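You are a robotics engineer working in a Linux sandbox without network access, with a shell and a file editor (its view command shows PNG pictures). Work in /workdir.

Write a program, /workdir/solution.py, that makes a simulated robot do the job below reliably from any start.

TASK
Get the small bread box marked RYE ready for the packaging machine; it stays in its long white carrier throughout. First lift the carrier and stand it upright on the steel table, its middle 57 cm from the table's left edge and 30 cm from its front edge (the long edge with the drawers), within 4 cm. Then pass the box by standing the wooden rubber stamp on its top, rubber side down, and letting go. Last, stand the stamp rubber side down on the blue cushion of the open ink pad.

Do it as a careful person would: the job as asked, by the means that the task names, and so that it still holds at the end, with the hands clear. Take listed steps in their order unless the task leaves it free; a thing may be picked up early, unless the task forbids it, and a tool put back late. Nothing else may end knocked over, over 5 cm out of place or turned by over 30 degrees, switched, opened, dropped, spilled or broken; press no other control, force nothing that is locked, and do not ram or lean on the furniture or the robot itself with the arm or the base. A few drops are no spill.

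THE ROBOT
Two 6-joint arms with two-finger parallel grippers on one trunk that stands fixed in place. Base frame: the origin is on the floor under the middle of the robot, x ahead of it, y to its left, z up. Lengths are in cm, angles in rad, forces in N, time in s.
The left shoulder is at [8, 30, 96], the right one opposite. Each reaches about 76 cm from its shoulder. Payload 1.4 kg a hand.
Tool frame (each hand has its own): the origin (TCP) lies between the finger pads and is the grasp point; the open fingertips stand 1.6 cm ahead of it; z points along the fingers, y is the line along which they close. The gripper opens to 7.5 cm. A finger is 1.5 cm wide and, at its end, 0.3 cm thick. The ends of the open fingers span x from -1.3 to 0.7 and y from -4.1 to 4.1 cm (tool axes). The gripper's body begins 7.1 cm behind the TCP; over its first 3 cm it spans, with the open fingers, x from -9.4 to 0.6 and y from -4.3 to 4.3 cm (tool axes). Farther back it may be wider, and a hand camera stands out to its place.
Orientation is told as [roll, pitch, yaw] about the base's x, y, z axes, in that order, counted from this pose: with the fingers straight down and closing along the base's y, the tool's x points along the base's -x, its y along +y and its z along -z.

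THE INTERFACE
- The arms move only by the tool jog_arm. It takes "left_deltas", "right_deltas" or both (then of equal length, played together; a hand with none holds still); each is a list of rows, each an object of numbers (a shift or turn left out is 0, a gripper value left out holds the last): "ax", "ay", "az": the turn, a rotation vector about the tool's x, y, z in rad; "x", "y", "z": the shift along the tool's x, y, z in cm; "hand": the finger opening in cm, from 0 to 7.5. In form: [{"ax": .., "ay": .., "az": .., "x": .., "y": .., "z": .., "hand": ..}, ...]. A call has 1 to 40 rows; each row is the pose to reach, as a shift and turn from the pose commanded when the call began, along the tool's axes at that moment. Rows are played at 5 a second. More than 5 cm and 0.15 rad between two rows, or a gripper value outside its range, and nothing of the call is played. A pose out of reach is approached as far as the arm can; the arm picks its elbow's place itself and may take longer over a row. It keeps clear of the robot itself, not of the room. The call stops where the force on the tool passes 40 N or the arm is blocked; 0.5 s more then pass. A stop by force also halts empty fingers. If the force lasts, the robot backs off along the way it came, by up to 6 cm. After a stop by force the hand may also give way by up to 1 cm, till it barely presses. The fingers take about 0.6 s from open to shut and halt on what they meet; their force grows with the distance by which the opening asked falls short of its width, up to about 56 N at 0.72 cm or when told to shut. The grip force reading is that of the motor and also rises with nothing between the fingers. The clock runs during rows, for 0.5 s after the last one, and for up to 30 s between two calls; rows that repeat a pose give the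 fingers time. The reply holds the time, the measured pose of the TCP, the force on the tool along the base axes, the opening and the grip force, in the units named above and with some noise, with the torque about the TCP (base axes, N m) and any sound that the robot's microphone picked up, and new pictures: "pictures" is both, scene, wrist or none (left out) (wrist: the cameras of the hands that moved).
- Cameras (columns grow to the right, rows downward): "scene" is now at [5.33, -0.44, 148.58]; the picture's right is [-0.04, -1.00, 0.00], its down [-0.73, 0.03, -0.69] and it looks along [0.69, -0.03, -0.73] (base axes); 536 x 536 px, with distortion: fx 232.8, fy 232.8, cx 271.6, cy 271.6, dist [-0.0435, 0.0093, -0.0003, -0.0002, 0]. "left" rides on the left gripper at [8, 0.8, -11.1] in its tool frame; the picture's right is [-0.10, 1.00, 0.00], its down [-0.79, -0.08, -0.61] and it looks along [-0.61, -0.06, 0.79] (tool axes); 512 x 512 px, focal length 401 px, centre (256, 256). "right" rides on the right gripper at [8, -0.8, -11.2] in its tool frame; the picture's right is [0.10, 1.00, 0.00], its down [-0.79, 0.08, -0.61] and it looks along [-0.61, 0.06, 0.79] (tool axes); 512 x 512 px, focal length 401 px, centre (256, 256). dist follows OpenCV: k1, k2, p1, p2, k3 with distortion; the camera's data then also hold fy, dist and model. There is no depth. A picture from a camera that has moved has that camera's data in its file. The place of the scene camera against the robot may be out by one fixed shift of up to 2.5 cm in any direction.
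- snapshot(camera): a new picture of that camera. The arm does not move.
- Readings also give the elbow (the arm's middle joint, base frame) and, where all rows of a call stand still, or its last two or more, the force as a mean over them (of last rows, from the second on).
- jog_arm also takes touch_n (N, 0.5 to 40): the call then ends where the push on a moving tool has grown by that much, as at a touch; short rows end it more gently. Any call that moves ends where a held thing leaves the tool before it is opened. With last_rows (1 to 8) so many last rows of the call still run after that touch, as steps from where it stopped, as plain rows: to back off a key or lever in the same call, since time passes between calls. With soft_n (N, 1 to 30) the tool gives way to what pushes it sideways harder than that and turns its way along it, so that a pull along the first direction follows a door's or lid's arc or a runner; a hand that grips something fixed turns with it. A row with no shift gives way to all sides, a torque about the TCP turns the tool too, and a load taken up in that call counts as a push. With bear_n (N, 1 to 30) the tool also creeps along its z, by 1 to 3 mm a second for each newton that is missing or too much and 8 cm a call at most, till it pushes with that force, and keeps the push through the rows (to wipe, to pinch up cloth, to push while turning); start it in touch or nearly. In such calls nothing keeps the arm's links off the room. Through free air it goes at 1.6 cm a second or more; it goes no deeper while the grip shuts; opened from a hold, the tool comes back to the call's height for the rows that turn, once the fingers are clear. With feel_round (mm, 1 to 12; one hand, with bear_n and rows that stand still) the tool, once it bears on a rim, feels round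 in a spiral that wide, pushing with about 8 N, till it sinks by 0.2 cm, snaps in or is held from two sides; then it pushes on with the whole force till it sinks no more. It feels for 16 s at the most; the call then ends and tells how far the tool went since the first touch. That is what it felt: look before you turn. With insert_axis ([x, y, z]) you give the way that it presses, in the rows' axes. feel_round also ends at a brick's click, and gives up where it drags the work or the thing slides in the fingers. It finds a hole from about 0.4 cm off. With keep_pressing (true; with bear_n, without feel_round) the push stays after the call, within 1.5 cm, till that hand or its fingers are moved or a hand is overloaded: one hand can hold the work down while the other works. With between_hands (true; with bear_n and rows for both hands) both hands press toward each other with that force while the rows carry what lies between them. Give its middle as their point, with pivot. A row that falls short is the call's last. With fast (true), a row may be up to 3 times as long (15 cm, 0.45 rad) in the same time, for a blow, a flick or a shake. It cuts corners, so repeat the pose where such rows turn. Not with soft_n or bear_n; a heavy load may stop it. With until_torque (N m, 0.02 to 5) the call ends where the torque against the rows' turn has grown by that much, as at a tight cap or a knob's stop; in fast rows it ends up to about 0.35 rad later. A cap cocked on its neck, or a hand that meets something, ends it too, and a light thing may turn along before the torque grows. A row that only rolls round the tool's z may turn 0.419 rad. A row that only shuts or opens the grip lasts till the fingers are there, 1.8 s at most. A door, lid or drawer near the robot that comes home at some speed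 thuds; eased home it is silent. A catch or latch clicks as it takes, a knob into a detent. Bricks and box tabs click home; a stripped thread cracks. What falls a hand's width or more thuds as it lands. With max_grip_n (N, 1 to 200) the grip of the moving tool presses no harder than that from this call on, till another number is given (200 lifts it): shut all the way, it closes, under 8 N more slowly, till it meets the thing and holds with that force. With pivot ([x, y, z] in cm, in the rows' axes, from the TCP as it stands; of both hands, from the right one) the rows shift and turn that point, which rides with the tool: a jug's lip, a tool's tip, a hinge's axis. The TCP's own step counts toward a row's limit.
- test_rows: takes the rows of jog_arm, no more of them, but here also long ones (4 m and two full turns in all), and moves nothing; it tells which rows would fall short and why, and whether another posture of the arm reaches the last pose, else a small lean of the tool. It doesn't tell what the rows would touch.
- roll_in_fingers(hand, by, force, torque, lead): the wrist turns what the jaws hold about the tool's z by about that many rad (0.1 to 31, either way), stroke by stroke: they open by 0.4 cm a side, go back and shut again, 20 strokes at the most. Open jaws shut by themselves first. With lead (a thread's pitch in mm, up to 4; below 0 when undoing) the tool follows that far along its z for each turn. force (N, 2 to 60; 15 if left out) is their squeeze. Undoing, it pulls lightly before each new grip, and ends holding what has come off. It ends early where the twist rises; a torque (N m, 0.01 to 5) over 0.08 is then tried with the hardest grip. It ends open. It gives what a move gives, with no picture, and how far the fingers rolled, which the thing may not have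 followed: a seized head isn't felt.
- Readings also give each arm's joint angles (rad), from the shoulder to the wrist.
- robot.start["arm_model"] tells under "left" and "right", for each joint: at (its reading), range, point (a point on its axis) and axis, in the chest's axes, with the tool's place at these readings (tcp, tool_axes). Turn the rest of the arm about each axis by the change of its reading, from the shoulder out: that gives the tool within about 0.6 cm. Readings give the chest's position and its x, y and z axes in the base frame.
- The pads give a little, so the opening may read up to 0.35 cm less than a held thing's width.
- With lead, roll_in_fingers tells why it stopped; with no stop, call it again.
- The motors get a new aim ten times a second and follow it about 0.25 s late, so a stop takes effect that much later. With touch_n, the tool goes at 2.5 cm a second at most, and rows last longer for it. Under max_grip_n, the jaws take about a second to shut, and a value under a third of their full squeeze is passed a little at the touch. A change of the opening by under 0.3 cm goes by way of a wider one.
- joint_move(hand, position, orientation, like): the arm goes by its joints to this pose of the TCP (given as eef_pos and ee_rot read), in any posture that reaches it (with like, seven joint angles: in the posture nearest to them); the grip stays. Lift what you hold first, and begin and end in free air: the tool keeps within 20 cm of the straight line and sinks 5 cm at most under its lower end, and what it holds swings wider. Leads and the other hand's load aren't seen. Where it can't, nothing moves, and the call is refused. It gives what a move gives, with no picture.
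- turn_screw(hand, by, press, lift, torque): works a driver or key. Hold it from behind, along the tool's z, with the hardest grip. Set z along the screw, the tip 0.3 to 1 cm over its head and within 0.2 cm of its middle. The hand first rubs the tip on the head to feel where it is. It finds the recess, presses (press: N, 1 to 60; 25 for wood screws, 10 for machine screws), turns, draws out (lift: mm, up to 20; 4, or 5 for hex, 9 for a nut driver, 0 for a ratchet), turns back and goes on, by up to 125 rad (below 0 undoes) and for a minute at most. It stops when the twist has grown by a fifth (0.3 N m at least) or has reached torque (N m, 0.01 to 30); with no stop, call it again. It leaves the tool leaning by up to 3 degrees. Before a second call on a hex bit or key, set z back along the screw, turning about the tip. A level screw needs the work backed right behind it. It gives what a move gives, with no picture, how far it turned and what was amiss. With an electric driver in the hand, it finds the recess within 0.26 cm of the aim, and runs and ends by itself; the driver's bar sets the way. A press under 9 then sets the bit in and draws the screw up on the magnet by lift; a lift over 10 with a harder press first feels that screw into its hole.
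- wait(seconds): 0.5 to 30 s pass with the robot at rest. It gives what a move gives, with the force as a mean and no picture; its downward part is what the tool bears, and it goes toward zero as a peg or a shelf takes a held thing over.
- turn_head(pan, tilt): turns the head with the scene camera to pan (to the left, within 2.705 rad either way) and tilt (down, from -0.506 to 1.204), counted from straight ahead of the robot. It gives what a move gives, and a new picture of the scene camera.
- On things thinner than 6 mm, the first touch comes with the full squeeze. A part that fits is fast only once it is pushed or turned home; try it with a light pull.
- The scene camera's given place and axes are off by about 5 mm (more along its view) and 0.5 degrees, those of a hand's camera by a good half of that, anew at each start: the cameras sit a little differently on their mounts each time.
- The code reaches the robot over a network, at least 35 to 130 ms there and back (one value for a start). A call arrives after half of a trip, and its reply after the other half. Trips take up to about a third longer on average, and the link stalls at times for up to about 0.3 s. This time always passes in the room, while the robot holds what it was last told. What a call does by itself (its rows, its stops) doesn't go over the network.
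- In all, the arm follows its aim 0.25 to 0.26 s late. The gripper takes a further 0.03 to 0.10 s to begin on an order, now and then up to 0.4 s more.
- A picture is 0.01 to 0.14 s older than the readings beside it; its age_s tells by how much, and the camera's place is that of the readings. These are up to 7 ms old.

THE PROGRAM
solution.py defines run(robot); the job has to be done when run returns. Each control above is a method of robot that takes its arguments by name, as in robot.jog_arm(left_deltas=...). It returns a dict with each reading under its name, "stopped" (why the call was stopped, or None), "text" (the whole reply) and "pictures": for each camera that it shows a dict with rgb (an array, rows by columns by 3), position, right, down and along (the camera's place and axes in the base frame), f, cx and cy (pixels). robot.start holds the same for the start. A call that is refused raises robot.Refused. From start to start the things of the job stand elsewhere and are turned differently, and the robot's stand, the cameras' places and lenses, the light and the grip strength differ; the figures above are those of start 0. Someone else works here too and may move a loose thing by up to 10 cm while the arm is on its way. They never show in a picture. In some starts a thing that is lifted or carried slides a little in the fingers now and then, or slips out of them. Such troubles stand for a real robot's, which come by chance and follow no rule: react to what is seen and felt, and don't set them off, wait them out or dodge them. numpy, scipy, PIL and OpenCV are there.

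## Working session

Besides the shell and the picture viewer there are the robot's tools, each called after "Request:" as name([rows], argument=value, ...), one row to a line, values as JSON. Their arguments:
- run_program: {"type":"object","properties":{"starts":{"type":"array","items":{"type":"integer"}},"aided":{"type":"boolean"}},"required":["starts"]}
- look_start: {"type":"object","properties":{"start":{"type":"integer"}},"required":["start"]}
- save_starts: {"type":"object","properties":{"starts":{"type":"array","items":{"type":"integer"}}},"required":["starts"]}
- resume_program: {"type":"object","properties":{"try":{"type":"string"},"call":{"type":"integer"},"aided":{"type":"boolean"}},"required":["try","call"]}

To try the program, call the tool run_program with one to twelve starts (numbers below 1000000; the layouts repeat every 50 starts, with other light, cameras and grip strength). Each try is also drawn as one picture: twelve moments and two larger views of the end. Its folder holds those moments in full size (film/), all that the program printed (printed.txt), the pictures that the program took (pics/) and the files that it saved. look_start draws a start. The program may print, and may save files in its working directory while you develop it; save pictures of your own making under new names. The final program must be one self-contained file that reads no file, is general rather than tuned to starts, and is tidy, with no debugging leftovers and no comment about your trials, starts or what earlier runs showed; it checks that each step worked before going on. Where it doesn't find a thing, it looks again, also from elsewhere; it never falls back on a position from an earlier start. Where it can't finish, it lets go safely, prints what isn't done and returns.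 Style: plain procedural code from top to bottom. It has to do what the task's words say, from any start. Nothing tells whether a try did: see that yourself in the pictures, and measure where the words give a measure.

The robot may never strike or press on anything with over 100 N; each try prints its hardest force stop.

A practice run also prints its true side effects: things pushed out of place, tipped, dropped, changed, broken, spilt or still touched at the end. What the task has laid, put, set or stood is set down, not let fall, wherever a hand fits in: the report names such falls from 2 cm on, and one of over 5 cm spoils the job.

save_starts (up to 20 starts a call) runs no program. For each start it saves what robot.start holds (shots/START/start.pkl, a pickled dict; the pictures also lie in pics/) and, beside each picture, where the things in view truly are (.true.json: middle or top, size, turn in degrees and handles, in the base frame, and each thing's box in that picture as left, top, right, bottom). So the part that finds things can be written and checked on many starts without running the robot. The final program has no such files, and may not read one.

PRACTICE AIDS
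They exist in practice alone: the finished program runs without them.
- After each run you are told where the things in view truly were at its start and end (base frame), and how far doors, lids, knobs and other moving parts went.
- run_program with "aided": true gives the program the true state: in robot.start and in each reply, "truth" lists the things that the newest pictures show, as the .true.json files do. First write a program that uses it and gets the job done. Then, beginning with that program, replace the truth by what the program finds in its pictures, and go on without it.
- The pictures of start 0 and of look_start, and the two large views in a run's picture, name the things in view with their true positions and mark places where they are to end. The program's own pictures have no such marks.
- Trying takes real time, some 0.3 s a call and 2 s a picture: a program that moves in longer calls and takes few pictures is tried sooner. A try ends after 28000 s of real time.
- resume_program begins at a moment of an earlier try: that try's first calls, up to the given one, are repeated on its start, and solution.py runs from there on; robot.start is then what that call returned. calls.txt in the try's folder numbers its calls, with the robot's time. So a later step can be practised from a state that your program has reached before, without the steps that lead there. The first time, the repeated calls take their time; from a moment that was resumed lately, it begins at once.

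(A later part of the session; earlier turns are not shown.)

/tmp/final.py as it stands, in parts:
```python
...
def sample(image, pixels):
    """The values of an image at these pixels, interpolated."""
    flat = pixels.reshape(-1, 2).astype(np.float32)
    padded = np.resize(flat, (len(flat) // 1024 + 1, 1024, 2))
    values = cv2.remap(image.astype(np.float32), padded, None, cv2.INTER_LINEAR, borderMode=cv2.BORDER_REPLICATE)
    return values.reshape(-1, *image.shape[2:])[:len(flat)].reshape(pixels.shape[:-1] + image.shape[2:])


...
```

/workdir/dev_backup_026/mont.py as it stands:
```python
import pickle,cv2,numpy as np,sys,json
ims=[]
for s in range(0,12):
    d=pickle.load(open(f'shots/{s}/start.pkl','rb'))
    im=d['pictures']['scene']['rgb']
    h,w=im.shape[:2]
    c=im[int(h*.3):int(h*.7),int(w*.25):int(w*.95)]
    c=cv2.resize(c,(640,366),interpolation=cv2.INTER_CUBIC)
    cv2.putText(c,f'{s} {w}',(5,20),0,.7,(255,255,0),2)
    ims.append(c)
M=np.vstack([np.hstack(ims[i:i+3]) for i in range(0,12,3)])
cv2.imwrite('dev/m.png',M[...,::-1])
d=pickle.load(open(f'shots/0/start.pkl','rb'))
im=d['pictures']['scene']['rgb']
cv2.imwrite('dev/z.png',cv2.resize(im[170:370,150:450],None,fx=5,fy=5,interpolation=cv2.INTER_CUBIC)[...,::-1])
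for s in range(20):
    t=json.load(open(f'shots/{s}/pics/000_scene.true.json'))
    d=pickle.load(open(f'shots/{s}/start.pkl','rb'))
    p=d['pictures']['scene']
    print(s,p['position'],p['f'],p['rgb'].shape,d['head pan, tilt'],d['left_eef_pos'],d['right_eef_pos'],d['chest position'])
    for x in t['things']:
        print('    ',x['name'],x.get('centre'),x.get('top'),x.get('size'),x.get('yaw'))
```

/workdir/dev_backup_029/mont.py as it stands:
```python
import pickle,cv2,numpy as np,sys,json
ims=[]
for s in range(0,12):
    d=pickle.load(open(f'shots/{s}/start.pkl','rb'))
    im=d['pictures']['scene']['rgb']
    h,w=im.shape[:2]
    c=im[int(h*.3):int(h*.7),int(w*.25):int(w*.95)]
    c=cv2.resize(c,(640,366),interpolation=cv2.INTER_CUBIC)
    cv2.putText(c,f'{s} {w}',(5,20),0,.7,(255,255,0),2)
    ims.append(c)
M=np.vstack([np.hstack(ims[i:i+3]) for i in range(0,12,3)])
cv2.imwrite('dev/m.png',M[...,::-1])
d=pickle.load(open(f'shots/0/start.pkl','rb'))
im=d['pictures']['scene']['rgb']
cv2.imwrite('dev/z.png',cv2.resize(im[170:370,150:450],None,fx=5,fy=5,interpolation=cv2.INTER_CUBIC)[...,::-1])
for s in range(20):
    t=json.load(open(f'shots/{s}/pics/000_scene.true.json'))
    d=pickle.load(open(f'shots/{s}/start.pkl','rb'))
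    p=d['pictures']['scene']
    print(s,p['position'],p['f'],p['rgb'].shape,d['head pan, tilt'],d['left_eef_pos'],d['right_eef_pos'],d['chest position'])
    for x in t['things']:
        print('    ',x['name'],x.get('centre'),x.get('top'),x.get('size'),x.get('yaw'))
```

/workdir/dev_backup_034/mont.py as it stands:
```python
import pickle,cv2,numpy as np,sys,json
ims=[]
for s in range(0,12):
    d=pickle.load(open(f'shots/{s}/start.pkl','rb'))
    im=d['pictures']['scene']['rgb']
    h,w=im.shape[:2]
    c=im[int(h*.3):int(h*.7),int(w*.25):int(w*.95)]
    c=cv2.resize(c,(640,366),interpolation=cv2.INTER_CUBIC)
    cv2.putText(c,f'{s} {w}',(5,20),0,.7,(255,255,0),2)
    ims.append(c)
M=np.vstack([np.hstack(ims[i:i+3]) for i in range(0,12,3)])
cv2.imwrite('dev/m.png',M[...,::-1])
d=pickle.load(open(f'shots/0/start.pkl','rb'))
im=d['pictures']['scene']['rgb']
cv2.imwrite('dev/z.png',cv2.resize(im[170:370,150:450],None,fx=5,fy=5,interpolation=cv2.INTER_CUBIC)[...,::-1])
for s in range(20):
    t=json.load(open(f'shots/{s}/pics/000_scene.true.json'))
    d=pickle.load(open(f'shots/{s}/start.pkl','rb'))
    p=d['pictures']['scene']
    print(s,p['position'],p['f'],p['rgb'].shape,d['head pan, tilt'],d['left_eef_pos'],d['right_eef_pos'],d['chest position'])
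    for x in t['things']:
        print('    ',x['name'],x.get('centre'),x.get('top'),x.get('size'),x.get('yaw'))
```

Request:
run_program(starts=[729,736,737,738,739,740,741,742,743,744,745,746], aided=true)

```text
start 729: the program ran to its end; ended at 236 s after 130 calls; force stops 0; side effects: none; picture: runs/048_start729/film.png
truly, at the start (base frame, cm): walled loaf carrier middle [48.5, -5.1, 92.9], turned 0.0 degrees; buffer table top [80.0, -19.0, 86.0], turned -90.0 degrees; rubber stamp middle [45.6, 23.0, 89.9], turned 17.0 degrees; small rye bread box middle [49.0, -5.0, 92.0], turned -90.0 degrees; ink pad top [64.3, 32.9, 87.4], turned 96.0 degrees; ink pad middle [60.7, 32.5, 86.8], turned 96.0 degrees; tool drawer middle [57.5, 16.0, 74.3], slid to 0.0 (shut 0.0, open 36.0); supply drawer middle [57.5, -54.0, 74.3], slid to 0.0 (shut 0.0, open 36.0)
truly, at the end (base frame, cm): walled loaf carrier middle [70.3, -6.1, 92.9], turned 0.0 degrees; buffer table top [80.0, -19.0, 86.0], turned -90.0 degrees; rubber stamp middle [65.3, 32.6, 91.3], turned 95.0 degrees; small rye bread box middle [70.8, -6.0, 92.0], turned -90.0 degrees; ink pad top [64.3, 32.9, 87.4], turned 96.0 degrees
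truly, parts that move: tool drawer slides from 0 (shut) to 360 (open) mm: 0 at the start, 0 to 0 on the way, 0 at the end; supply drawer slides from 0 (shut) to 360 (open) mm: 0 at the start, 0 to 0 on the way, 0 at the end; feed pusher slides from 0 (shut) to 1280 (open) mm: 0 at the start, 0 to 0 on the way, 0 at the end
Done.

start 736: the program ran to its end; ended at 200 s after 111 calls; force stops 0; side effects: none; picture: runs/048_start736/film.png
truly, at the start (base frame, cm): walled loaf carrier middle [54.5, -13.8, 92.9], turned 0.0 degrees; buffer table top [80.0, -39.0, 86.0], turned -90.0 degrees; rubber stamp middle [44.9, 16.1, 89.9], turned -12.0 degrees; small rye bread box middle [55.0, -13.7, 92.0], turned -90.0 degrees; ink pad top [66.4, 24.9, 87.4], turned 69.0 degrees; ink pad middle [63.0, 26.2, 86.8], turned 69.0 degrees; tool drawer middle [57.5, -4.0, 74.3], slid to 0.0 (shut 0.0, open 36.0); small white bread box middle [82.0, 27.3, 91.5], turned -92.0 degrees
truly, at the end (base frame, cm): walled loaf carrier middle [69.7, -24.2, 92.9], turned 0.0 degrees; buffer table top [80.0, -39.0, 86.0], turned -90.0 degrees; rubber stamp middle [66.1, 24.1, 91.3], turned 67.0 degrees; small rye bread box middle [70.2, -24.1, 92.0], turned -90.0 degrees; ink pad top [66.4, 24.9, 87.4], turned 69.0 degrees
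truly, parts that move: tool drawer slides from 0 (shut) to 360 (open) mm: 0 at the start, 0 to 0 on the way, 0 at the end; supply drawer slides from 0 (shut) to 360 (open) mm: 0 at the start, 0 to 0 on the way, 0 at the end; feed pusher slides from 0 (shut) to 1280 (open) mm: 0 at the start, 0 to 0 on the way, 0 at the end; tunnel guard lid turns from 0 (shut) to 195 (open) degrees: -0 at the start, -0 to -0 on the way, -0 at the end
Done.

start 737: the program ran to its end; ended at 198 s after 118 calls; force stops 0; side effects: none; picture: runs/048_start737/film.png
truly, at the start (base frame, cm): walled loaf carrier middle [49.5, -13.5, 92.9], turned 0.0 degrees; buffer table top [75.0, -24.0, 86.0], turned -90.0 degrees; rubber stamp middle [41.6, 24.1, 89.9], turned -112.0 degrees; small rye bread box middle [50.0, -13.4, 92.0], turned -90.0 degrees; ink pad top [60.9, 26.4, 87.4], turned 161.0 degrees; ink pad middle [59.7, 23.0, 86.8], turned 161.0 degrees; tool drawer middle [52.5, 11.0, 74.3], slid to 0.0 (shut 0.0, open 36.0); supply drawer middle [52.5, -59.0, 74.3], slid to 0.0 (shut 0.0, open 36.0)
truly, at the end (base frame, cm): walled loaf carrier middle [65.9, -9.9, 92.9], turned -1.0 degrees; buffer table top [75.0, -24.0, 86.0], turned -90.0 degrees; rubber stamp middle [60.2, 26.3, 91.3], turned -18.0 degrees; small rye bread box middle [66.3, -9.7, 92.0], turned -91.0 degrees; ink pad top [60.9, 26.4, 87.4], turned 161.0 degrees; supply drawer middle [52.5, -59.0, 74.3], slid to 0.0 (shut 0.0, open 36.0); ink pad middle [59.7, 23.0, 86.8], turned 161.0 degrees
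truly, parts that move: tool drawer slides from 0 (shut) to 360 (open) mm: 0 at the start, 0 to 0 on the way, 0 at the end; supply drawer slides from 0 (shut) to 360 (open) mm: 0 at the start, 0 to 0 on the way, 0 at the end; feed pusher slides from 0 (shut) to 1280 (open) mm: 0 at the start, 0 to 0 on the way, 0 at the end
Done.

start 738: the program ran to its end; ended at 243 s after 141 calls; force stops 0; side effects: none; picture: runs/048_start738/film.png
truly, at the start (base frame, cm): walled loaf carrier middle [49.5, -6.4, 92.9], turned 0.0 degrees; buffer table top [75.0, -29.0, 86.0], turned -90.0 degrees; rubber stamp middle [43.2, 29.0, 89.9], turned 146.0 degrees; small rye bread box middle [50.0, -6.3, 92.0], turned -90.0 degrees; ink pad middle [57.6, 34.0, 86.8], turned -173.0 degrees; tool drawer middle [52.5, 6.0, 74.3], slid to 0.0 (shut 0.0, open 36.0); small white bread box middle [77.0, 34.7, 91.5], turned -92.0 degrees; supply drawer middle [52.5, -64.0, 74.3], slid to 0.0 (shut 0.0, open 36.0)
truly, at the end (base frame, cm): walled loaf carrier middle [65.5, -13.9, 92.9], turned -1.0 degrees; buffer table top [75.0, -29.0, 86.0], turned -90.0 degrees; rubber stamp middle [57.6, 38.3, 91.3], turned -173.0 degrees; small rye bread box middle [66.0, -13.8, 92.0], turned -91.0 degrees; ink pad top [57.2, 37.6, 87.4], turned -173.0 degrees; ink pad middle [57.6, 34.0, 86.8], turned -173.0 degrees
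truly, parts that move: tool drawer slides from 0 (shut) to 360 (open) mm: 0 at the start, 0 to 0 on the way, 0 at the end; supply drawer slides from 0 (shut) to 360 (open) mm: 0 at the start, 0 to 0 on the way, 0 at the end; feed pusher slides from 0 (shut) to 1280 (open) mm: 0 at the start, 0 to 0 on the way, 0 at the end; tunnel guard lid turns from 0 (shut) to 195 (open) degrees: -0 at the start, -0 to -0 on the way, -0 at the end
Done.

start 739: the program ran to its end; ended at 165 s after 96 calls; force stops 0; side effects: none; picture: runs/048_start739/film.png
truly, at the start (base frame, cm): walled loaf carrier middle [42.0, -15.1, 92.9], turned 0.0 degrees; buffer table top [75.0, -29.0, 86.0], turned -90.0 degrees; rubber stamp middle [40.4, 23.0, 89.9], turned -156.0 degrees; small rye bread box middle [42.5, -15.0, 92.0], turned -90.0 degrees; ink pad top [49.9, 16.0, 87.4], turned -90.0 degrees; ink pad middle [53.5, 16.0, 86.8], turned -90.0 degrees; supply drawer middle [52.5, -64.0, 74.3], slid to 0.0 (shut 0.0, open 36.0); tool drawer middle [52.5, 6.0, 74.3], slid to 0.0 (shut 0.0, open 36.0); bread block middle [75.0, -50.0, 91.9]; small white bread box middle [69.5, 26.0, 91.5], turned -92.0 degrees
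truly, at the end (base frame, cm): walled loaf carrier middle [65.9, -15.4, 92.9], turned 0.0 degrees; buffer table top [75.0, -29.0, 86.0], turned -90.0 degrees; rubber stamp middle [49.7, 15.7, 91.3], turned -90.0 degrees; small rye bread box middle [66.4, -15.2, 92.0], turned -90.0 degrees; ink pad top [49.9, 16.0, 87.4], turned -90.0 degrees
truly, parts that move: supply drawer slides from 0 (shut) to 360 (open) mm: 0 at the start, 0 to 0 on the way, 0 at the end; tool drawer slides from 0 (shut) to 360 (open) mm: 0 at the start, 0 to 0 on the way, 0 at the end; feed pusher slides from 0 (shut) to 1280 (open) mm: 0 at the start, 0 to 0 on the way, 0 at the end
Done.

start 740: the program ran to its end; ended at 239 s after 136 calls; force stops 0; side effects: none; picture: runs/048_start740/film.png
truly, at the start (base frame, cm): walled loaf carrier middle [54.5, -17.5, 92.9], turned 0.0 degrees; buffer table top [80.0, -39.0, 86.0], turned -90.0 degrees; rubber stamp middle [45.6, 17.7, 89.9], turned 135.0 degrees; small rye bread box middle [55.0, -17.4, 92.0], turned -90.0 degrees; ink pad top [60.7, 23.6, 87.4], turned -73.0 degrees; ink pad middle [64.2, 24.7, 86.8], turned -73.0 degrees; tool drawer middle [57.5, -4.0, 74.3], slid to 0.0 (shut 0.0, open 36.0); small white bread box middle [82.0, 23.6, 91.5], turned -92.0 degrees
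truly, at the end (base frame, cm): walled loaf carrier middle [70.1, -24.7, 92.9], turned 0.0 degrees; buffer table top [80.0, -39.0, 86.0], turned -90.0 degrees; rubber stamp middle [60.4, 24.0, 91.3], turned 107.0 degrees; small rye bread box middle [70.6, -24.7, 92.0], turned -90.0 degrees; ink pad top [60.7, 23.6, 87.4], turned -73.0 degrees
truly, parts that move: tool drawer slides from 0 (shut) to 360 (open) mm: 0 at the start, 0 to 0 on the way, 0 at the end; supply drawer slides from 0 (shut) to 360 (open) mm: 0 at the start, 0 to 0 on the way, 0 at the end; feed pusher slides from 0 (shut) to 1280 (open) mm: 0 at the start, 0 to 0 on the way, 0 at the end
Done.

start 741: the program ran to its end; ended at 241 s after 137 calls; force stops 0; side effects: none; picture: runs/048_start741/film.png
truly, at the start (base frame, cm): walled loaf carrier middle [49.5, 1.4, 92.9], turned 0.0 degrees; buffer table top [75.0, -24.0, 86.0], turned -90.0 degrees; rubber stamp middle [48.5, 38.5, 89.9], turned -74.0 degrees; small rye bread box middle [50.0, 1.5, 92.0], turned -90.0 degrees; ink pad middle [62.3, 36.8, 86.8], turned -171.0 degrees; tool drawer middle [52.5, 11.0, 74.3], slid to 0.0 (shut 0.0, open 36.0); supply drawer middle [52.5, -59.0, 74.3], slid to 0.0 (shut 0.0, open 36.0); bread block middle [75.0, -45.0, 91.9]; small white bread box middle [77.0, 42.5, 91.5], turned -92.0 degrees
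truly, at the end (base frame, cm): walled loaf carrier middle [65.7, -10.2, 92.9], turned 1.0 degrees; buffer table top [75.0, -24.0, 86.0], turned -90.0 degrees; rubber stamp middle [61.9, 40.1, 91.3], turned 10.0 degrees; small rye bread box middle [66.2, -10.1, 92.0], turned -89.0 degrees; ink pad top [61.8, 40.4, 87.4], turned -171.0 degrees; ink pad middle [62.3, 36.8, 86.8], turned -171.0 degrees; supply drawer middle [52.5, -59.0, 74.3], slid to 0.0 (shut 0.0, open 36.0)
truly, parts that move: tool drawer slides from 0 (shut) to 360 (open) mm: 0 at the start, 0 to 0 on the way, 0 at the end; supply drawer slides from 0 (shut) to 360 (open) mm: 0 at the start, 0 to 0 on the way, 0 at the end; feed pusher slides from 0 (shut) to 1280 (open) mm: 0 at the start, 0 to 0 on the way, 0 at the end; tunnel guard lid turns from 0 (shut) to 195 (open) degrees: -0 at the start, -0 to -0 on the way, -0 at the end
Done.

start 742: the program ran to its end; ended at 306 s after 164 calls; force stops 0; side effects: none; picture: runs/048_start742/film.png
truly, at the start (base frame, cm): walled loaf carrier middle [54.5, -18.4, 92.9], turned 0.0 degrees; buffer table top [80.0, -39.0, 86.0], turned -90.0 degrees; rubber stamp middle [48.6, 13.6, 89.9], turned -103.0 degrees; small rye bread box middle [55.0, -18.3, 92.0], turned -90.0 degrees; ink pad top [67.6, 28.2, 87.4], turned 148.0 degrees; ink pad middle [65.7, 25.1, 86.8], turned 148.0 degrees; tool drawer middle [57.5, -4.0, 74.3], slid to 0.0 (shut 0.0, open 36.0); small white bread box middle [82.0, 22.7, 91.5], turned -92.0 degrees
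truly, at the end (base frame, cm): walled loaf carrier middle [70.0, -24.3, 92.9], turned 0.0 degrees; buffer table top [80.0, -39.0, 86.0], turned -90.0 degrees; rubber stamp middle [67.0, 28.1, 91.3], turned -31.0 degrees; small rye bread box middle [70.5, -24.1, 92.0], turned -90.0 degrees; ink pad top [67.6, 28.2, 87.4], turned 148.0 degrees
truly, parts that move: tool drawer slides from 0 (shut) to 360 (open) mm: 0 at the start, 0 to 0 on the way, 0 at the end; supply drawer slides from 0 (shut) to 360 (open) mm: 0 at the start, 0 to 0 on the way, 0 at the end; feed pusher slides from 0 (shut) to 1280 (open) mm: 0 at the start, 0 to 0 on the way, 0 at the end; tunnel guard lid turns from 0 (shut) to 195 (open) degrees: -0 at the start, -0 to -0 on the way, -0 at the end
Done.

start 743: the program ran to its end; ended at 205 s after 114 calls; force stops 0; side effects: none; picture: runs/048_start743/film.png
truly, at the start (base frame, cm): walled loaf carrier middle [49.5, -0.4, 92.9], turned 0.0 degrees; buffer table top [75.0, -24.0, 86.0], turned -90.0 degrees; rubber stamp middle [45.0, 23.4, 89.9], turned 10.0 degrees; small rye bread box middle [50.0, -0.3, 92.0], turned -90.0 degrees; ink pad top [62.6, 27.7, 87.4], turned 75.0 degrees; ink pad middle [59.1, 28.7, 86.8], turned 75.0 degrees; tool drawer middle [52.5, 11.0, 74.3], slid to 0.0 (shut 0.0, open 36.0); supply drawer middle [52.5, -59.0, 74.3], slid to 0.0 (shut 0.0, open 36.0); bread block middle [75.0, -45.0, 91.9]
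truly, at the end (base frame, cm): walled loaf carrier middle [65.9, -9.8, 92.9], turned 1.0 degrees; buffer table top [75.0, -24.0, 86.0], turned -90.0 degrees; rubber stamp middle [62.4, 26.9, 91.3], turned 74.0 degrees; small rye bread box middle [66.4, -9.6, 92.0], turned -89.0 degrees; ink pad top [62.6, 27.7, 87.4], turned 75.0 degrees; supply drawer middle [52.5, -59.0, 74.3], slid to 0.0 (shut 0.0, open 36.0)
truly, parts that move: tool drawer slides from 0 (shut) to 360 (open) mm: 0 at the start, 0 to 0 on the way, 0 at the end; supply drawer slides from 0 (shut) to 360 (open) mm: 0 at the start, 0 to 0 on the way, 0 at the end; feed pusher slides from 0 (shut) to 1280 (open) mm: 0 at the start, 0 to 0 on the way, 0 at the end
Done.

start 744: the program ran to its end; ended at 233 s after 134 calls; force stops 0; side effects: none; picture: runs/048_start744/film.png
truly, at the start (base frame, cm): walled loaf carrier middle [49.5, -1.6, 92.9], turned 0.0 degrees; buffer table top [75.0, -24.0, 86.0], turned -90.0 degrees; rubber stamp middle [45.6, 33.4, 89.9], turned -43.0 degrees; small rye bread box middle [50.0, -1.5, 92.0], turned -90.0 degrees; ink pad top [62.3, 21.4, 87.4], turned -82.0 degrees; tool drawer middle [52.5, 11.0, 74.3], slid to 0.0 (shut 0.0, open 36.0); ink pad middle [65.9, 21.9, 86.8], turned -82.0 degrees; supply drawer middle [52.5, -59.0, 74.3], slid to 0.0 (shut 0.0, open 36.0); bread block middle [75.0, -45.0, 91.9]
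truly, at the end (base frame, cm): walled loaf carrier middle [65.9, -9.8, 92.9], turned 1.0 degrees; buffer table top [75.0, -24.0, 86.0], turned -90.0 degrees; rubber stamp middle [62.4, 21.2, 91.3], turned -83.0 degrees; small rye bread box middle [66.4, -9.7, 92.0], turned -89.0 degrees; ink pad top [62.3, 21.4, 87.4], turned -82.0 degrees; supply drawer middle [52.5, -59.0, 74.3], slid to 0.0 (shut 0.0, open 36.0)
truly, parts that move: tool drawer slides from 0 (shut) to 360 (open) mm: 0 at the start, 0 to 0 on the way, 0 at the end; supply drawer slides from 0 (shut) to 360 (open) mm: 0 at the start, 0 to 0 on the way, 0 at the end; feed pusher slides from 0 (shut) to 1280 (open) mm: 0 at the start, 0 to 0 on the way, 0 at the end
Done.

start 745: the program ran to its end; ended at 207 s after 115 calls; force stops 0; side effects: none; picture: runs/048_start745/film.png
truly, at the start (base frame, cm): walled loaf carrier middle [50.1, -10.1, 92.9], turned 0.0 degrees; buffer table top [80.0, -24.0, 86.0], turned -90.0 degrees; rubber stamp middle [47.3, 20.5, 89.9], turned -40.0 degrees; small rye bread box middle [50.6, -10.0, 92.0], turned -90.0 degrees; ink pad top [64.7, 27.4, 87.4], turned 107.0 degrees; ink pad middle [61.2, 26.3, 86.8], turned 107.0 degrees; tool drawer middle [57.5, 11.0, 74.3], slid to 0.0 (shut 0.0, open 36.0); small white bread box middle [77.6, 31.0, 91.5], turned -92.0 degrees; supply drawer middle [57.5, -59.0, 74.3], slid to 0.0 (shut 0.0, open 36.0)
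truly, at the end (base frame, cm): walled loaf carrier middle [70.8, -9.2, 92.9], turned 0.0 degrees; buffer table top [80.0, -24.0, 86.0], turned -90.0 degrees; rubber stamp middle [64.7, 27.6, 91.3], turned -73.0 degrees; small rye bread box middle [71.3, -9.1, 92.0], turned -90.0 degrees; ink pad top [64.7, 27.4, 87.4], turned 107.0 degrees
truly, parts that move: tool drawer slides from 0 (shut) to 360 (open) mm: 0 at the start, 0 to 0 on the way, 0 at the end; supply drawer slides from 0 (shut) to 360 (open) mm: 0 at the start, 0 to 0 on the way, 0 at the end; feed pusher slides from 0 (shut) to 1280 (open) mm: 0 at the start, 0 to 0 on the way, 0 at the end
Done.

start 746: the program ran to its end; ended at 207 s after 112 calls; force stops 0; side effects: none; picture: runs/048_start746/film.png
truly, at the start (base frame, cm): walled loaf carrier middle [54.5, -10.2, 92.9], turned 0.0 degrees; buffer table top [80.0, -29.0, 86.0], turned -90.0 degrees; rubber stamp middle [46.1, 18.9, 89.9], turned 120.0 degrees; small rye bread box middle [55.0, -10.1, 92.0], turned -90.0 degrees; ink pad top [66.2, 17.4, 87.4], turned 87.0 degrees; ink pad middle [62.6, 17.6, 86.8], turned 87.0 degrees; tool drawer middle [57.5, 6.0, 74.3], slid to 0.0 (shut 0.0, open 36.0); small white bread box middle [82.0, 30.9, 91.5], turned -92.0 degrees
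truly, at the end (base frame, cm): walled loaf carrier middle [70.8, -14.5, 92.9], turned 0.0 degrees; buffer table top [80.0, -29.0, 86.0], turned -90.0 degrees; rubber stamp middle [66.9, 17.1, 91.3], turned 86.0 degrees; small rye bread box middle [71.3, -14.4, 92.0], turned -90.0 degrees; ink pad top [66.2, 17.4, 87.4], turned 87.0 degrees
truly, parts that move: tool drawer slides from 0 (shut) to 360 (open) mm: 0 at the start, 0 to 0 on the way, 0 at the end; supply drawer slides from 0 (shut) to 360 (open) mm: 0 at the start, 0 to 0 on the way, 0 at the end; feed pusher slides from 0 (shut) to 1280 (open) mm: 0 at the start, 0 to 0 on the way, 0 at the end
Done.
```

```bash
cd /workdir/runs; for d in 048_*; do echo "$d: $(grep 'TEXT\|righting' $d/log.txt | sed 's/; the commanded.*//; s/ *TEXT//' | cut -c1-70 | tr '\n' '|')"; done
```

```text
048_start729: 
048_start736: 
048_start737: 
048_start738: 
048_start739: 
048_start740:  stopped in row 1 (right hand): the held thing left the tool|
048_start741: 
048_start742:  stopped in row 1 (right hand): the held thing left the tool| stopped in row 6 (right hand): the arm was blocked| stopped in row 15 (right hand): the held thing left the tool|
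048_start743: 
048_start744: 
048_start745: 
048_start746: 
```

```bash
cd /workdir/dev; python3 final.py; cd ..; cp solution.py final_049.py; diff final_041.py solution.py; grep -n "open(\|pickle\|truth\|import " solution.py; python3 -c "
import random; r=random.SystemRandom(); print([r.randrange(20,20000)*50+l for l in r.sample(range(50),12)])"
```

```text
1532 lines
692c692
<     if fits[0][1] < 0.75:
---
>     if fits[0][1] < SURE_FIT:
809c809
<     """Command the hands along lists of poses. False if a call was cut short."""
---
>     """Command the hands along lists of poses. False if a call was cut short, which may reset an idle hand too."""
819,820c819,820
<             aim.update({hand: measured(hand) for hand in paths})
<             state["adrift"].update(paths)
---
>             aim.update({hand: measured(hand) for hand in HANDS})
>             state["adrift"].update(HANDS)
1469a1470
>     searched_before = False
1472c1473,1476
<             return False
---
>             if searched_before:
>                 return False
>             searched_before, state["searched"] = True, []
>             continue
6:import itertools
8:import cv2
9:import numpy as np
10:from scipy.optimize import least_squares
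11:from scipy.spatial.transform import Rotation
[326704, 388581, 139950, 104874, 779967, 274975, 160460, 369228, 258152, 825183, 507605, 292958]
```

Request:
run_program(starts=[326704,388581,139950,104874,779967,274975,160460,369228,258152,825183,507605,292958])

```text
start 326704: the program ran to its end; ended at 218 s after 114 calls; force stops 0; side effects: none; picture: runs/049_start326704/film.png
truly, at the start (base frame, cm): walled loaf carrier middle [49.5, -4.2, 92.9], turned 0.0 degrees; buffer table top [75.0, -24.0, 86.0], turned -90.0 degrees; rubber stamp middle [40.5, 27.9, 89.9], turned 60.0 degrees; small rye bread box middle [50.0, -4.1, 92.0], turned -90.0 degrees; ink pad top [71.1, 22.8, 87.4], turned 179.0 degrees; tool drawer middle [52.5, 11.0, 74.3], slid to 0.0 (shut 0.0, open 36.0); supply drawer middle [52.5, -59.0, 74.3], slid to 0.0 (shut 0.0, open 36.0); bread block middle [75.0, -45.0, 91.9]; ink pad middle [71.0, 19.2, 86.8], turned 179.0 degrees
truly, at the end (base frame, cm): walled loaf carrier middle [66.0, -10.3, 92.9], turned 0.0 degrees; buffer table top [75.0, -24.0, 86.0], turned -90.0 degrees; rubber stamp middle [71.0, 23.0, 91.3], turned -1.0 degrees; small rye bread box middle [66.5, -10.2, 92.0], turned -90.0 degrees; ink pad top [71.1, 22.8, 87.4], turned 179.0 degrees
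truly, parts that move: tool drawer slides from 0 (shut) to 360 (open) mm: 0 at the start, 0 to 0 on the way, 0 at the end; supply drawer slides from 0 (shut) to 360 (open) mm: 0 at the start, 0 to 0 on the way, 0 at the end; feed pusher slides from 0 (shut) to 1280 (open) mm: 0 at the start, 0 to 0 on the way, 0 at the end
Done.

start 388581: the program ran to its end; ended at 241 s after 136 calls; force stops 0; side effects: none; picture: runs/049_start388581/film.png
truly, at the start (base frame, cm): walled loaf carrier middle [49.5, -5.2, 92.9], turned 0.0 degrees; buffer table top [75.0, -24.0, 86.0], turned -90.0 degrees; rubber stamp middle [43.7, 28.3, 89.9], turned 154.0 degrees; small rye bread box middle [50.0, -5.1, 92.0], turned -90.0 degrees; ink pad top [60.5, 27.4, 87.4], turned 130.0 degrees; ink pad middle [57.7, 25.1, 86.8], turned 130.0 degrees; tool drawer middle [52.5, 11.0, 74.3], slid to 0.0 (shut 0.0, open 36.0); small white bread box middle [77.0, 35.9, 91.5], turned -92.0 degrees; supply drawer middle [52.5, -59.0, 74.3], slid to 0.0 (shut 0.0, open 36.0)
truly, at the end (base frame, cm): walled loaf carrier middle [65.8, -9.6, 92.9], turned 0.0 degrees; buffer table top [75.0, -24.0, 86.0], turned -90.0 degrees; rubber stamp middle [60.7, 27.1, 91.3], turned 132.0 degrees; small rye bread box middle [66.3, -9.4, 92.0], turned -90.0 degrees; ink pad top [60.5, 27.4, 87.4], turned 130.0 degrees; supply drawer middle [52.5, -59.0, 74.3], slid to 0.0 (shut 0.0, open 36.0)
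truly, parts that move: tool drawer slides from 0 (shut) to 360 (open) mm: 0 at the start, 0 to 0 on the way, 0 at the end; supply drawer slides from 0 (shut) to 360 (open) mm: 0 at the start, 0 to 0 on the way, 0 at the end; feed pusher slides from 0 (shut) to 1280 (open) mm: 0 at the start, 0 to 0 on the way, 0 at the end
Done.

start 139950: the program ran to its end; ended at 291 s after 167 calls; force stops 0; side effects: none; picture: runs/049_start139950/film.png
truly, at the start (base frame, cm): walled loaf carrier middle [54.5, -15.4, 92.9], turned 0.0 degrees; buffer table top [80.0, -39.0, 86.0], turned -90.0 degrees; rubber stamp middle [51.5, 11.6, 89.9], turned -143.0 degrees; small rye bread box middle [55.0, -15.3, 92.0], turned -90.0 degrees; ink pad top [66.2, 26.2, 87.4], turned 79.0 degrees; ink pad middle [62.6, 26.9, 86.8], turned 79.0 degrees; tool drawer middle [57.5, -4.0, 74.3], slid to 0.0 (shut 0.0, open 36.0); small white bread box middle [82.0, 25.7, 91.5], turned -92.0 degrees
truly, at the end (base frame, cm): walled loaf carrier middle [70.1, -23.7, 92.9], turned 0.0 degrees; buffer table top [80.0, -39.0, 86.0], turned -90.0 degrees; rubber stamp middle [66.8, 26.0, 91.3], turned -103.0 degrees; small rye bread box middle [70.5, -23.6, 92.0], turned -90.0 degrees; ink pad top [66.2, 26.2, 87.4], turned 79.0 degrees
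truly, parts that move: tool drawer slides from 0 (shut) to 360 (open) mm: 0 at the start, 0 to 0 on the way, 0 at the end; supply drawer slides from 0 (shut) to 360 (open) mm: 0 at the start, 0 to 0 on the way, 0 at the end; feed pusher slides from 0 (shut) to 1280 (open) mm: 0 at the start, 0 to 0 on the way, 0 at the end; tunnel guard lid turns from 0 (shut) to 195 (open) degrees: -0 at the start, -0 to -0 on the way, -0 at the end
Done.

start 104874: the program ran to its end; ended at 242 s after 134 calls; force stops 0; side effects: none; picture: runs/049_start104874/film.png
truly, at the start (base frame, cm): walled loaf carrier middle [49.5, -1.1, 92.9], turned 0.0 degrees; buffer table top [75.0, -24.0, 86.0], turned -90.0 degrees; small rye bread box middle [50.0, -1.0, 92.0], turned -90.0 degrees; ink pad top [60.9, 31.0, 87.4], turned 26.0 degrees; ink pad middle [59.3, 34.3, 86.8], turned 26.0 degrees; tool drawer middle [52.5, 11.0, 74.3], slid to 0.0 (shut 0.0, open 36.0); supply drawer middle [52.5, -59.0, 74.3], slid to 0.0 (shut 0.0, open 36.0); bread block middle [75.0, -45.0, 91.9]
truly, at the end (base frame, cm): walled loaf carrier middle [65.9, -10.8, 92.9], turned 0.0 degrees; buffer table top [75.0, -24.0, 86.0], turned -90.0 degrees; rubber stamp middle [60.7, 30.7, 91.3], turned -155.0 degrees; small rye bread box middle [66.4, -10.6, 92.0], turned -90.0 degrees; ink pad top [60.9, 31.0, 87.4], turned 26.0 degrees; ink pad middle [59.3, 34.3, 86.8], turned 26.0 degrees; supply drawer middle [52.5, -59.0, 74.3], slid to 0.0 (shut 0.0, open 36.0)
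truly, parts that move: tool drawer slides from 0 (shut) to 360 (open) mm: 0 at the start, 0 to 0 on the way, 0 at the end; supply drawer slides from 0 (shut) to 360 (open) mm: 0 at the start, 0 to 0 on the way, 0 at the end; feed pusher slides from 0 (shut) to 1280 (open) mm: 0 at the start, 0 to 0 on the way, 0 at the end
Done.

start 779967: the program ran to its end; ended at 252 s after 139 calls; force stops 0; side effects: none; picture: runs/049_start779967/film.png
truly, at the start (base frame, cm): walled loaf carrier middle [54.5, -8.6, 92.9], turned 0.0 degrees; buffer table top [80.0, -29.0, 86.0], turned -90.0 degrees; rubber stamp middle [47.8, 29.6, 89.9], turned 83.0 degrees; small rye bread box middle [55.0, -8.5, 92.0], turned -90.0 degrees; ink pad top [62.0, 26.2, 87.4], turned -11.0 degrees; ink pad middle [62.7, 29.8, 86.8], turned -11.0 degrees; tool drawer middle [57.5, 6.0, 74.3], slid to 0.0 (shut 0.0, open 36.0); small white bread box middle [82.0, 32.5, 91.5], turned -92.0 degrees
truly, at the end (base frame, cm): walled loaf carrier middle [71.0, -15.4, 92.9], turned 0.0 degrees; buffer table top [80.0, -29.0, 86.0], turned -90.0 degrees; rubber stamp middle [61.4, 25.8, 91.3], turned 169.0 degrees; small rye bread box middle [71.5, -15.2, 92.0], turned -90.0 degrees; ink pad top [62.0, 26.2, 87.4], turned -11.0 degrees
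truly, parts that move: tool drawer slides from 0 (shut) to 360 (open) mm: 0 at the start, 0 to 0 on the way, 0 at the end; supply drawer slides from 0 (shut) to 360 (open) mm: 0 at the start, 0 to 0 on the way, 0 at the end; feed pusher slides from 0 (shut) to 1280 (open) mm: 0 at the start, 0 to 0 on the way, 0 at the end
Done.

start 274975: the program ran to its end; ended at 175 s after 95 calls; force stops 0; side effects: none; picture: runs/049_start274975/film.png
truly, at the start (base frame, cm): walled loaf carrier middle [43.7, -10.1, 92.9], turned 0.0 degrees; buffer table top [75.0, -24.0, 86.0], turned -90.0 degrees; rubber stamp middle [39.2, 14.2, 89.9], turned -129.0 degrees; small rye bread box middle [44.2, -10.0, 92.0], turned -90.0 degrees; ink pad top [51.6, 21.0, 87.4], turned -90.0 degrees; ink pad middle [55.2, 21.0, 86.8], turned -90.0 degrees; tool drawer middle [52.5, 11.0, 74.3], slid to 0.0 (shut 0.0, open 36.0); supply drawer middle [52.5, -59.0, 74.3], slid to 0.0 (shut 0.0, open 36.0); small white bread box middle [71.2, 31.0, 91.5], turned -92.0 degrees; bread block middle [75.0, -45.0, 91.9]; writing pad middle [75.0, -65.0, 86.4], turned -94.0 degrees
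truly, at the end (base frame, cm): walled loaf carrier middle [65.6, -11.2, 92.9], turned 0.0 degrees; buffer table top [75.0, -24.0, 86.0], turned -90.0 degrees; rubber stamp middle [51.9, 21.5, 91.3], turned -92.0 degrees; small rye bread box middle [66.1, -11.1, 92.0], turned -90.0 degrees; ink pad top [51.6, 21.0, 87.4], turned -90.0 degrees; ink pad middle [55.2, 21.0, 86.8], turned -90.0 degrees; supply drawer middle [52.5, -59.0, 74.3], slid to 0.0 (shut 0.0, open 36.0)
truly, parts that move: tool drawer slides from 0 (shut) to 360 (open) mm: 0 at the start, 0 to 0 on the way, 0 at the end; supply drawer slides from 0 (shut) to 360 (open) mm: 0 at the start, 0 to 0 on the way, 0 at the end; feed pusher slides from 0 (shut) to 1280 (open) mm: 0 at the start, 0 to 0 on the way, 0 at the end
Done.

start 160460: the program ran to its end; ended at 255 s after 140 calls; force stops 0; side effects: none; picture: runs/049_start160460/film.png
truly, at the start (base frame, cm): walled loaf carrier middle [49.5, 1.1, 92.9], turned 0.0 degrees; buffer table top [75.0, -24.0, 86.0], turned -90.0 degrees; rubber stamp middle [40.5, 29.9, 89.9], turned -14.0 degrees; small rye bread box middle [50.0, 1.2, 92.0], turned -90.0 degrees; ink pad top [62.7, 20.3, 87.4], turned -84.0 degrees; ink pad middle [66.3, 20.7, 86.8], turned -84.0 degrees; tool drawer middle [52.5, 11.0, 74.3], slid to 0.0 (shut 0.0, open 36.0); supply drawer middle [52.5, -59.0, 74.3], slid to 0.0 (shut 0.0, open 36.0); bread block middle [75.0, -45.0, 91.9]; small white bread box middle [77.0, 42.2, 91.5], turned -92.0 degrees
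truly, at the end (base frame, cm): walled loaf carrier middle [65.7, -11.0, 92.9], turned 0.0 degrees; buffer table top [75.0, -24.0, 86.0], turned -90.0 degrees; rubber stamp middle [62.5, 20.5, 91.3], turned -83.0 degrees; small rye bread box middle [66.2, -10.9, 92.0], turned -90.0 degrees; ink pad top [62.7, 20.3, 87.4], turned -84.0 degrees; supply drawer middle [52.5, -59.0, 74.3], slid to 0.0 (shut 0.0, open 36.0)
truly, parts that move: tool drawer slides from 0 (shut) to 360 (open) mm: 0 at the start, 0 to 0 on the way, 0 at the end; supply drawer slides from 0 (shut) to 360 (open) mm: 0 at the start, 0 to 0 on the way, 0 at the end; feed pusher slides from 0 (shut) to 1280 (open) mm: 0 at the start, 0 to 0 on the way, 0 at the end
Done.

start 369228: the program ran to its end; ended at 197 s after 112 calls; force stops 0; side effects: none; picture: runs/049_start369228/film.png
truly, at the start (base frame, cm): walled loaf carrier middle [49.5, -9.0, 92.9], turned 0.0 degrees; buffer table top [75.0, -34.0, 86.0], turned -90.0 degrees; rubber stamp middle [43.9, 16.4, 89.9], turned -109.0 degrees; small rye bread box middle [50.0, -8.9, 92.0], turned -90.0 degrees; ink pad top [62.9, 24.7, 87.4], turned 30.0 degrees; ink pad middle [61.1, 27.8, 86.8], turned 30.0 degrees; tool drawer middle [52.5, 1.0, 74.3], slid to 0.0 (shut 0.0, open 36.0); small white bread box middle [77.0, 32.1, 91.5], turned -92.0 degrees
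truly, at the end (base frame, cm): walled loaf carrier middle [65.7, -19.8, 92.9], turned -1.0 degrees; buffer table top [75.0, -34.0, 86.0], turned -90.0 degrees; rubber stamp middle [62.6, 24.9, 91.3], turned -151.0 degrees; small rye bread box middle [66.2, -19.7, 92.0], turned -91.0 degrees; ink pad top [62.9, 24.7, 87.4], turned 30.0 degrees
truly, parts that move: tool drawer slides from 0 (shut) to 360 (open) mm: 0 at the start, 0 to 0 on the way, 0 at the end; supply drawer slides from 0 (shut) to 360 (open) mm: 0 at the start, 0 to 0 on the way, 0 at the end; feed pusher slides from 0 (shut) to 1280 (open) mm: 0 at the start, 0 to 0 on the way, 0 at the end
Done.

start 258152: the program ran to its end; ended at 214 s after 117 calls; force stops 0; side effects: none; picture: runs/049_start258152/film.png
truly, at the start (base frame, cm): walled loaf carrier middle [51.0, -15.1, 92.9], turned 0.0 degrees; buffer table top [80.0, -29.0, 86.0], turned -90.0 degrees; rubber stamp middle [43.5, 13.5, 89.9], turned -169.0 degrees; small rye bread box middle [51.5, -15.0, 92.0], turned -90.0 degrees; ink pad top [62.8, 23.0, 87.4], turned 41.0 degrees; ink pad middle [60.4, 25.7, 86.8], turned 41.0 degrees; tool drawer middle [57.5, 6.0, 74.3], slid to 0.0 (shut 0.0, open 36.0); small white bread box middle [78.5, 26.0, 91.5], turned -92.0 degrees
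truly, at the end (base frame, cm): walled loaf carrier middle [70.5, -14.4, 92.9], turned 0.0 degrees; buffer table top [80.0, -29.0, 86.0], turned -90.0 degrees; rubber stamp middle [62.7, 22.5, 91.3], turned -140.0 degrees; small rye bread box middle [71.0, -14.3, 92.0], turned -90.0 degrees; ink pad top [62.8, 23.0, 87.4], turned 41.0 degrees
truly, parts that move: tool drawer slides from 0 (shut) to 360 (open) mm: 0 at the start, 0 to 0 on the way, 0 at the end; supply drawer slides from 0 (shut) to 360 (open) mm: 0 at the start, 0 to 0 on the way, 0 at the end; feed pusher slides from 0 (shut) to 1280 (open) mm: 0 at the start, 0 to 0 on the way, 0 at the end
Done.

start 825183: the program ran to its end; ended at 199 s after 112 calls; force stops 0; side effects: none; picture: runs/049_start825183/film.png
truly, at the start (base frame, cm): walled loaf carrier middle [44.5, -5.2, 92.9], turned 0.0 degrees; buffer table top [70.0, -29.0, 86.0], turned -90.0 degrees; rubber stamp middle [40.9, 23.8, 89.9], turned -95.0 degrees; small rye bread box middle [45.0, -5.1, 92.0], turned -90.0 degrees; ink pad top [56.5, 32.9, 87.4], turned 130.0 degrees; ink pad middle [53.7, 30.6, 86.8], turned 130.0 degrees; supply drawer middle [47.5, -64.0, 74.3], slid to 0.0 (shut 0.0, open 36.0); tool drawer middle [47.5, 6.0, 74.3], slid to 0.0 (shut 0.0, open 36.0); bread block middle [70.0, -50.0, 91.9]; small white bread box middle [72.0, 35.9, 91.5], turned -92.0 degrees; writing pad middle [70.0, -70.0, 86.4], turned -94.0 degrees
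truly, at the end (base frame, cm): walled loaf carrier middle [60.9, -14.9, 92.9], turned 0.0 degrees; buffer table top [70.0, -29.0, 86.0], turned -90.0 degrees; rubber stamp middle [56.1, 32.3, 91.3], turned -51.0 degrees; small rye bread box middle [61.4, -14.8, 92.0], turned -91.0 degrees; ink pad top [56.5, 32.9, 87.4], turned 130.0 degrees; ink pad middle [53.7, 30.6, 86.8], turned 130.0 degrees; supply drawer middle [47.5, -64.0, 74.3], slid to 0.0 (shut 0.0, open 36.0)
truly, parts that move: supply drawer slides from 0 (shut) to 360 (open) mm: 0 at the start, 0 to 0 on the way, 0 at the end; tool drawer slides from 0 (shut) to 360 (open) mm: 0 at the start, 0 to 0 on the way, 0 at the end; feed pusher slides from 0 (shut) to 1280 (open) mm: 0 at the start, 0 to 0 on the way, 0 at the end; tunnel guard lid turns from 0 (shut) to 195 (open) degrees: -0 at the start, -0 to -0 on the way, -0 at the end
Done.

start 507605: the program ran to its end; ended at 258 s after 137 calls; force stops 0; side effects: none; picture: runs/049_start507605/film.png
truly, at the start (base frame, cm): walled loaf carrier middle [54.5, -16.2, 92.9], turned 0.0 degrees; buffer table top [80.0, -39.0, 86.0], turned -90.0 degrees; rubber stamp middle [47.2, 17.5, 89.9], turned 154.0 degrees; small rye bread box middle [55.0, -16.1, 92.0], turned -90.0 degrees; ink pad top [66.6, 11.4, 87.4], turned 72.0 degrees; ink pad middle [63.2, 12.5, 86.8], turned 72.0 degrees; tool drawer middle [57.5, -4.0, 74.3], slid to 0.0 (shut 0.0, open 36.0); small white bread box middle [82.0, 24.9, 91.5], turned -92.0 degrees
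truly, at the end (base frame, cm): walled loaf carrier middle [69.6, -24.4, 92.9], turned 0.0 degrees; buffer table top [80.0, -39.0, 86.0], turned -90.0 degrees; rubber stamp middle [67.0, 11.1, 91.3], turned -109.0 degrees; small rye bread box middle [70.2, -24.3, 92.0], turned -90.0 degrees; ink pad top [66.6, 11.4, 87.4], turned 72.0 degrees
truly, parts that move: tool drawer slides from 0 (shut) to 360 (open) mm: 0 at the start, 0 to 0 on the way, 0 at the end; supply drawer slides from 0 (shut) to 360 (open) mm: 0 at the start, 0 to 0 on the way, 0 at the end; feed pusher slides from 0 (shut) to 1280 (open) mm: 0 at the start, 0 to 0 on the way, 0 at the end
Done.

start 292958: the program ran to its end; ended at 211 s after 119 calls; force stops 0; side effects: none; picture: runs/049_start292958/film.png
truly, at the start (base frame, cm): walled loaf carrier middle [49.5, -5.4, 92.9], turned 0.0 degrees; buffer table top [75.0, -29.0, 86.0], turned -90.0 degrees; rubber stamp middle [39.4, 24.2, 89.9], turned 49.0 degrees; small rye bread box middle [50.0, -5.3, 92.0], turned -90.0 degrees; ink pad top [56.2, 32.3, 87.4], turned -85.0 degrees; ink pad middle [59.8, 32.6, 86.8], turned -85.0 degrees; tool drawer middle [52.5, 6.0, 74.3], slid to 0.0 (shut 0.0, open 36.0); small white bread box middle [77.0, 35.7, 91.5], turned -92.0 degrees; supply drawer middle [52.5, -64.0, 74.3], slid to 0.0 (shut 0.0, open 36.0)
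truly, at the end (base frame, cm): walled loaf carrier middle [66.0, -14.8, 92.9], turned 0.0 degrees; buffer table top [75.0, -29.0, 86.0], turned -90.0 degrees; rubber stamp middle [56.8, 32.7, 91.3], turned 95.0 degrees; small rye bread box middle [66.4, -14.7, 92.0], turned -90.0 degrees; ink pad top [56.2, 32.3, 87.4], turned -85.0 degrees; ink pad middle [59.8, 32.6, 86.8], turned -85.0 degrees
truly, parts that move: tool drawer slides from 0 (shut) to 360 (open) mm: 0 at the start, 0 to 0 on the way, 0 at the end; supply drawer slides from 0 (shut) to 360 (open) mm: 0 at the start, 0 to 0 on the way, 0 at the end; feed pusher slides from 0 (shut) to 1280 (open) mm: 0 at the start, 0 to 0 on the way, 0 at the end
Done.
```

```bash
cd /workdir; cmp solution.py final_049.py && echo same; ls -d runs/049_start*; for d in runs/049_start*; do echo $d $(wc -l < $d/calls.txt) $(grep -c joint_move $d/calls.txt); cat $d/printed.txt | tail -5; done; cat dev/mont.py; cat dev/poses.py
```

```text
same
runs/049_start104874
runs/049_start139950
runs/049_start160460
runs/049_start258152
runs/049_start274975
runs/049_start292958
runs/049_start326704
runs/049_start369228
runs/049_start388581
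runs/049_start507605
runs/049_start779967
runs/049_start825183
runs/049_start104874 134 2
Done.
runs/049_start139950 167 6
Done.
runs/049_start160460 140 2
Done.
runs/049_start258152 117 2
Done.
runs/049_start274975 95 2
Done.
runs/049_start292958 119 2
Done.
runs/049_start326704 114 2
Done.
runs/049_start369228 112 2
Done.
runs/049_start388581 136 2
Done.
runs/049_start507605 137 4
Done.
runs/049_start779967 139 2
Done.
runs/049_start825183 112 2
Done.
import cv2,numpy as np,sys,glob
def mont(d,names,cols,out,size=384):
    ims=[]
    for n in names:
        f=glob.glob(f'{d}/pics/{n[:3]}_{dict(l="left",r="right",S="scene")[n[3]]}.png')[0]
        im=cv2.imread(f)
        if n[3]!='S': im=im[::-1,::-1].copy()
        else: im=im[90:450,90:450].copy()
        im=cv2.resize(im,(size,size),interpolation=cv2.INTER_CUBIC)
        cv2.putText(im,n,(4,18),0,.6,(0,0,0),3);cv2.putText(im,n,(4,18),0,.6,(0,255,255),1)
        ims.append(im)
    while len(ims)%cols: ims.append(ims[0]*0)
    cv2.imwrite(out,np.vstack([np.hstack(ims[i:i+cols]) for i in range(0,len(ims),cols)]))
if __name__=='__main__': mont(sys.argv[1],sys.argv[4:],int(sys.argv[2]),sys.argv[3])
from lib import *
run=sys.argv[1]
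CAM={'left':(np.array([8,0.8,-11.1]),np.array([[-0.10,1,0],[-0.79,-0.08,-0.61],[-0.61,-0.06,0.79]]).T),'right':(np.array([8,-0.8,-11.2]),np.array([[0.10,1,0],[-0.79,0.08,-0.61],[-0.61,0.06,0.79]]).T)}
for f in sorted(glob.glob(run+'/pics/*.json')):
    n=os.path.basename(f)[:-5]
    if 'true' in n or 'scene' in n or int(n[:3])>int(sys.argv[2]): continue
    c=json.load(open(f));h=n[4:]
    A=np.array([c['right'],c['down'],c['along']]).T
    R=Rotation.from_matrix(A@np.linalg.inv(CAM[h][1])).as_matrix();p=np.array(c['position'])-R@CAM[h][0]
    print(n,p.round(1),'dip %.1f hd %.1f roll %.1f'%(dip_of((p,R)),heading_of((p,R)),np.degrees(np.arcsin(R[2,1]))))
```

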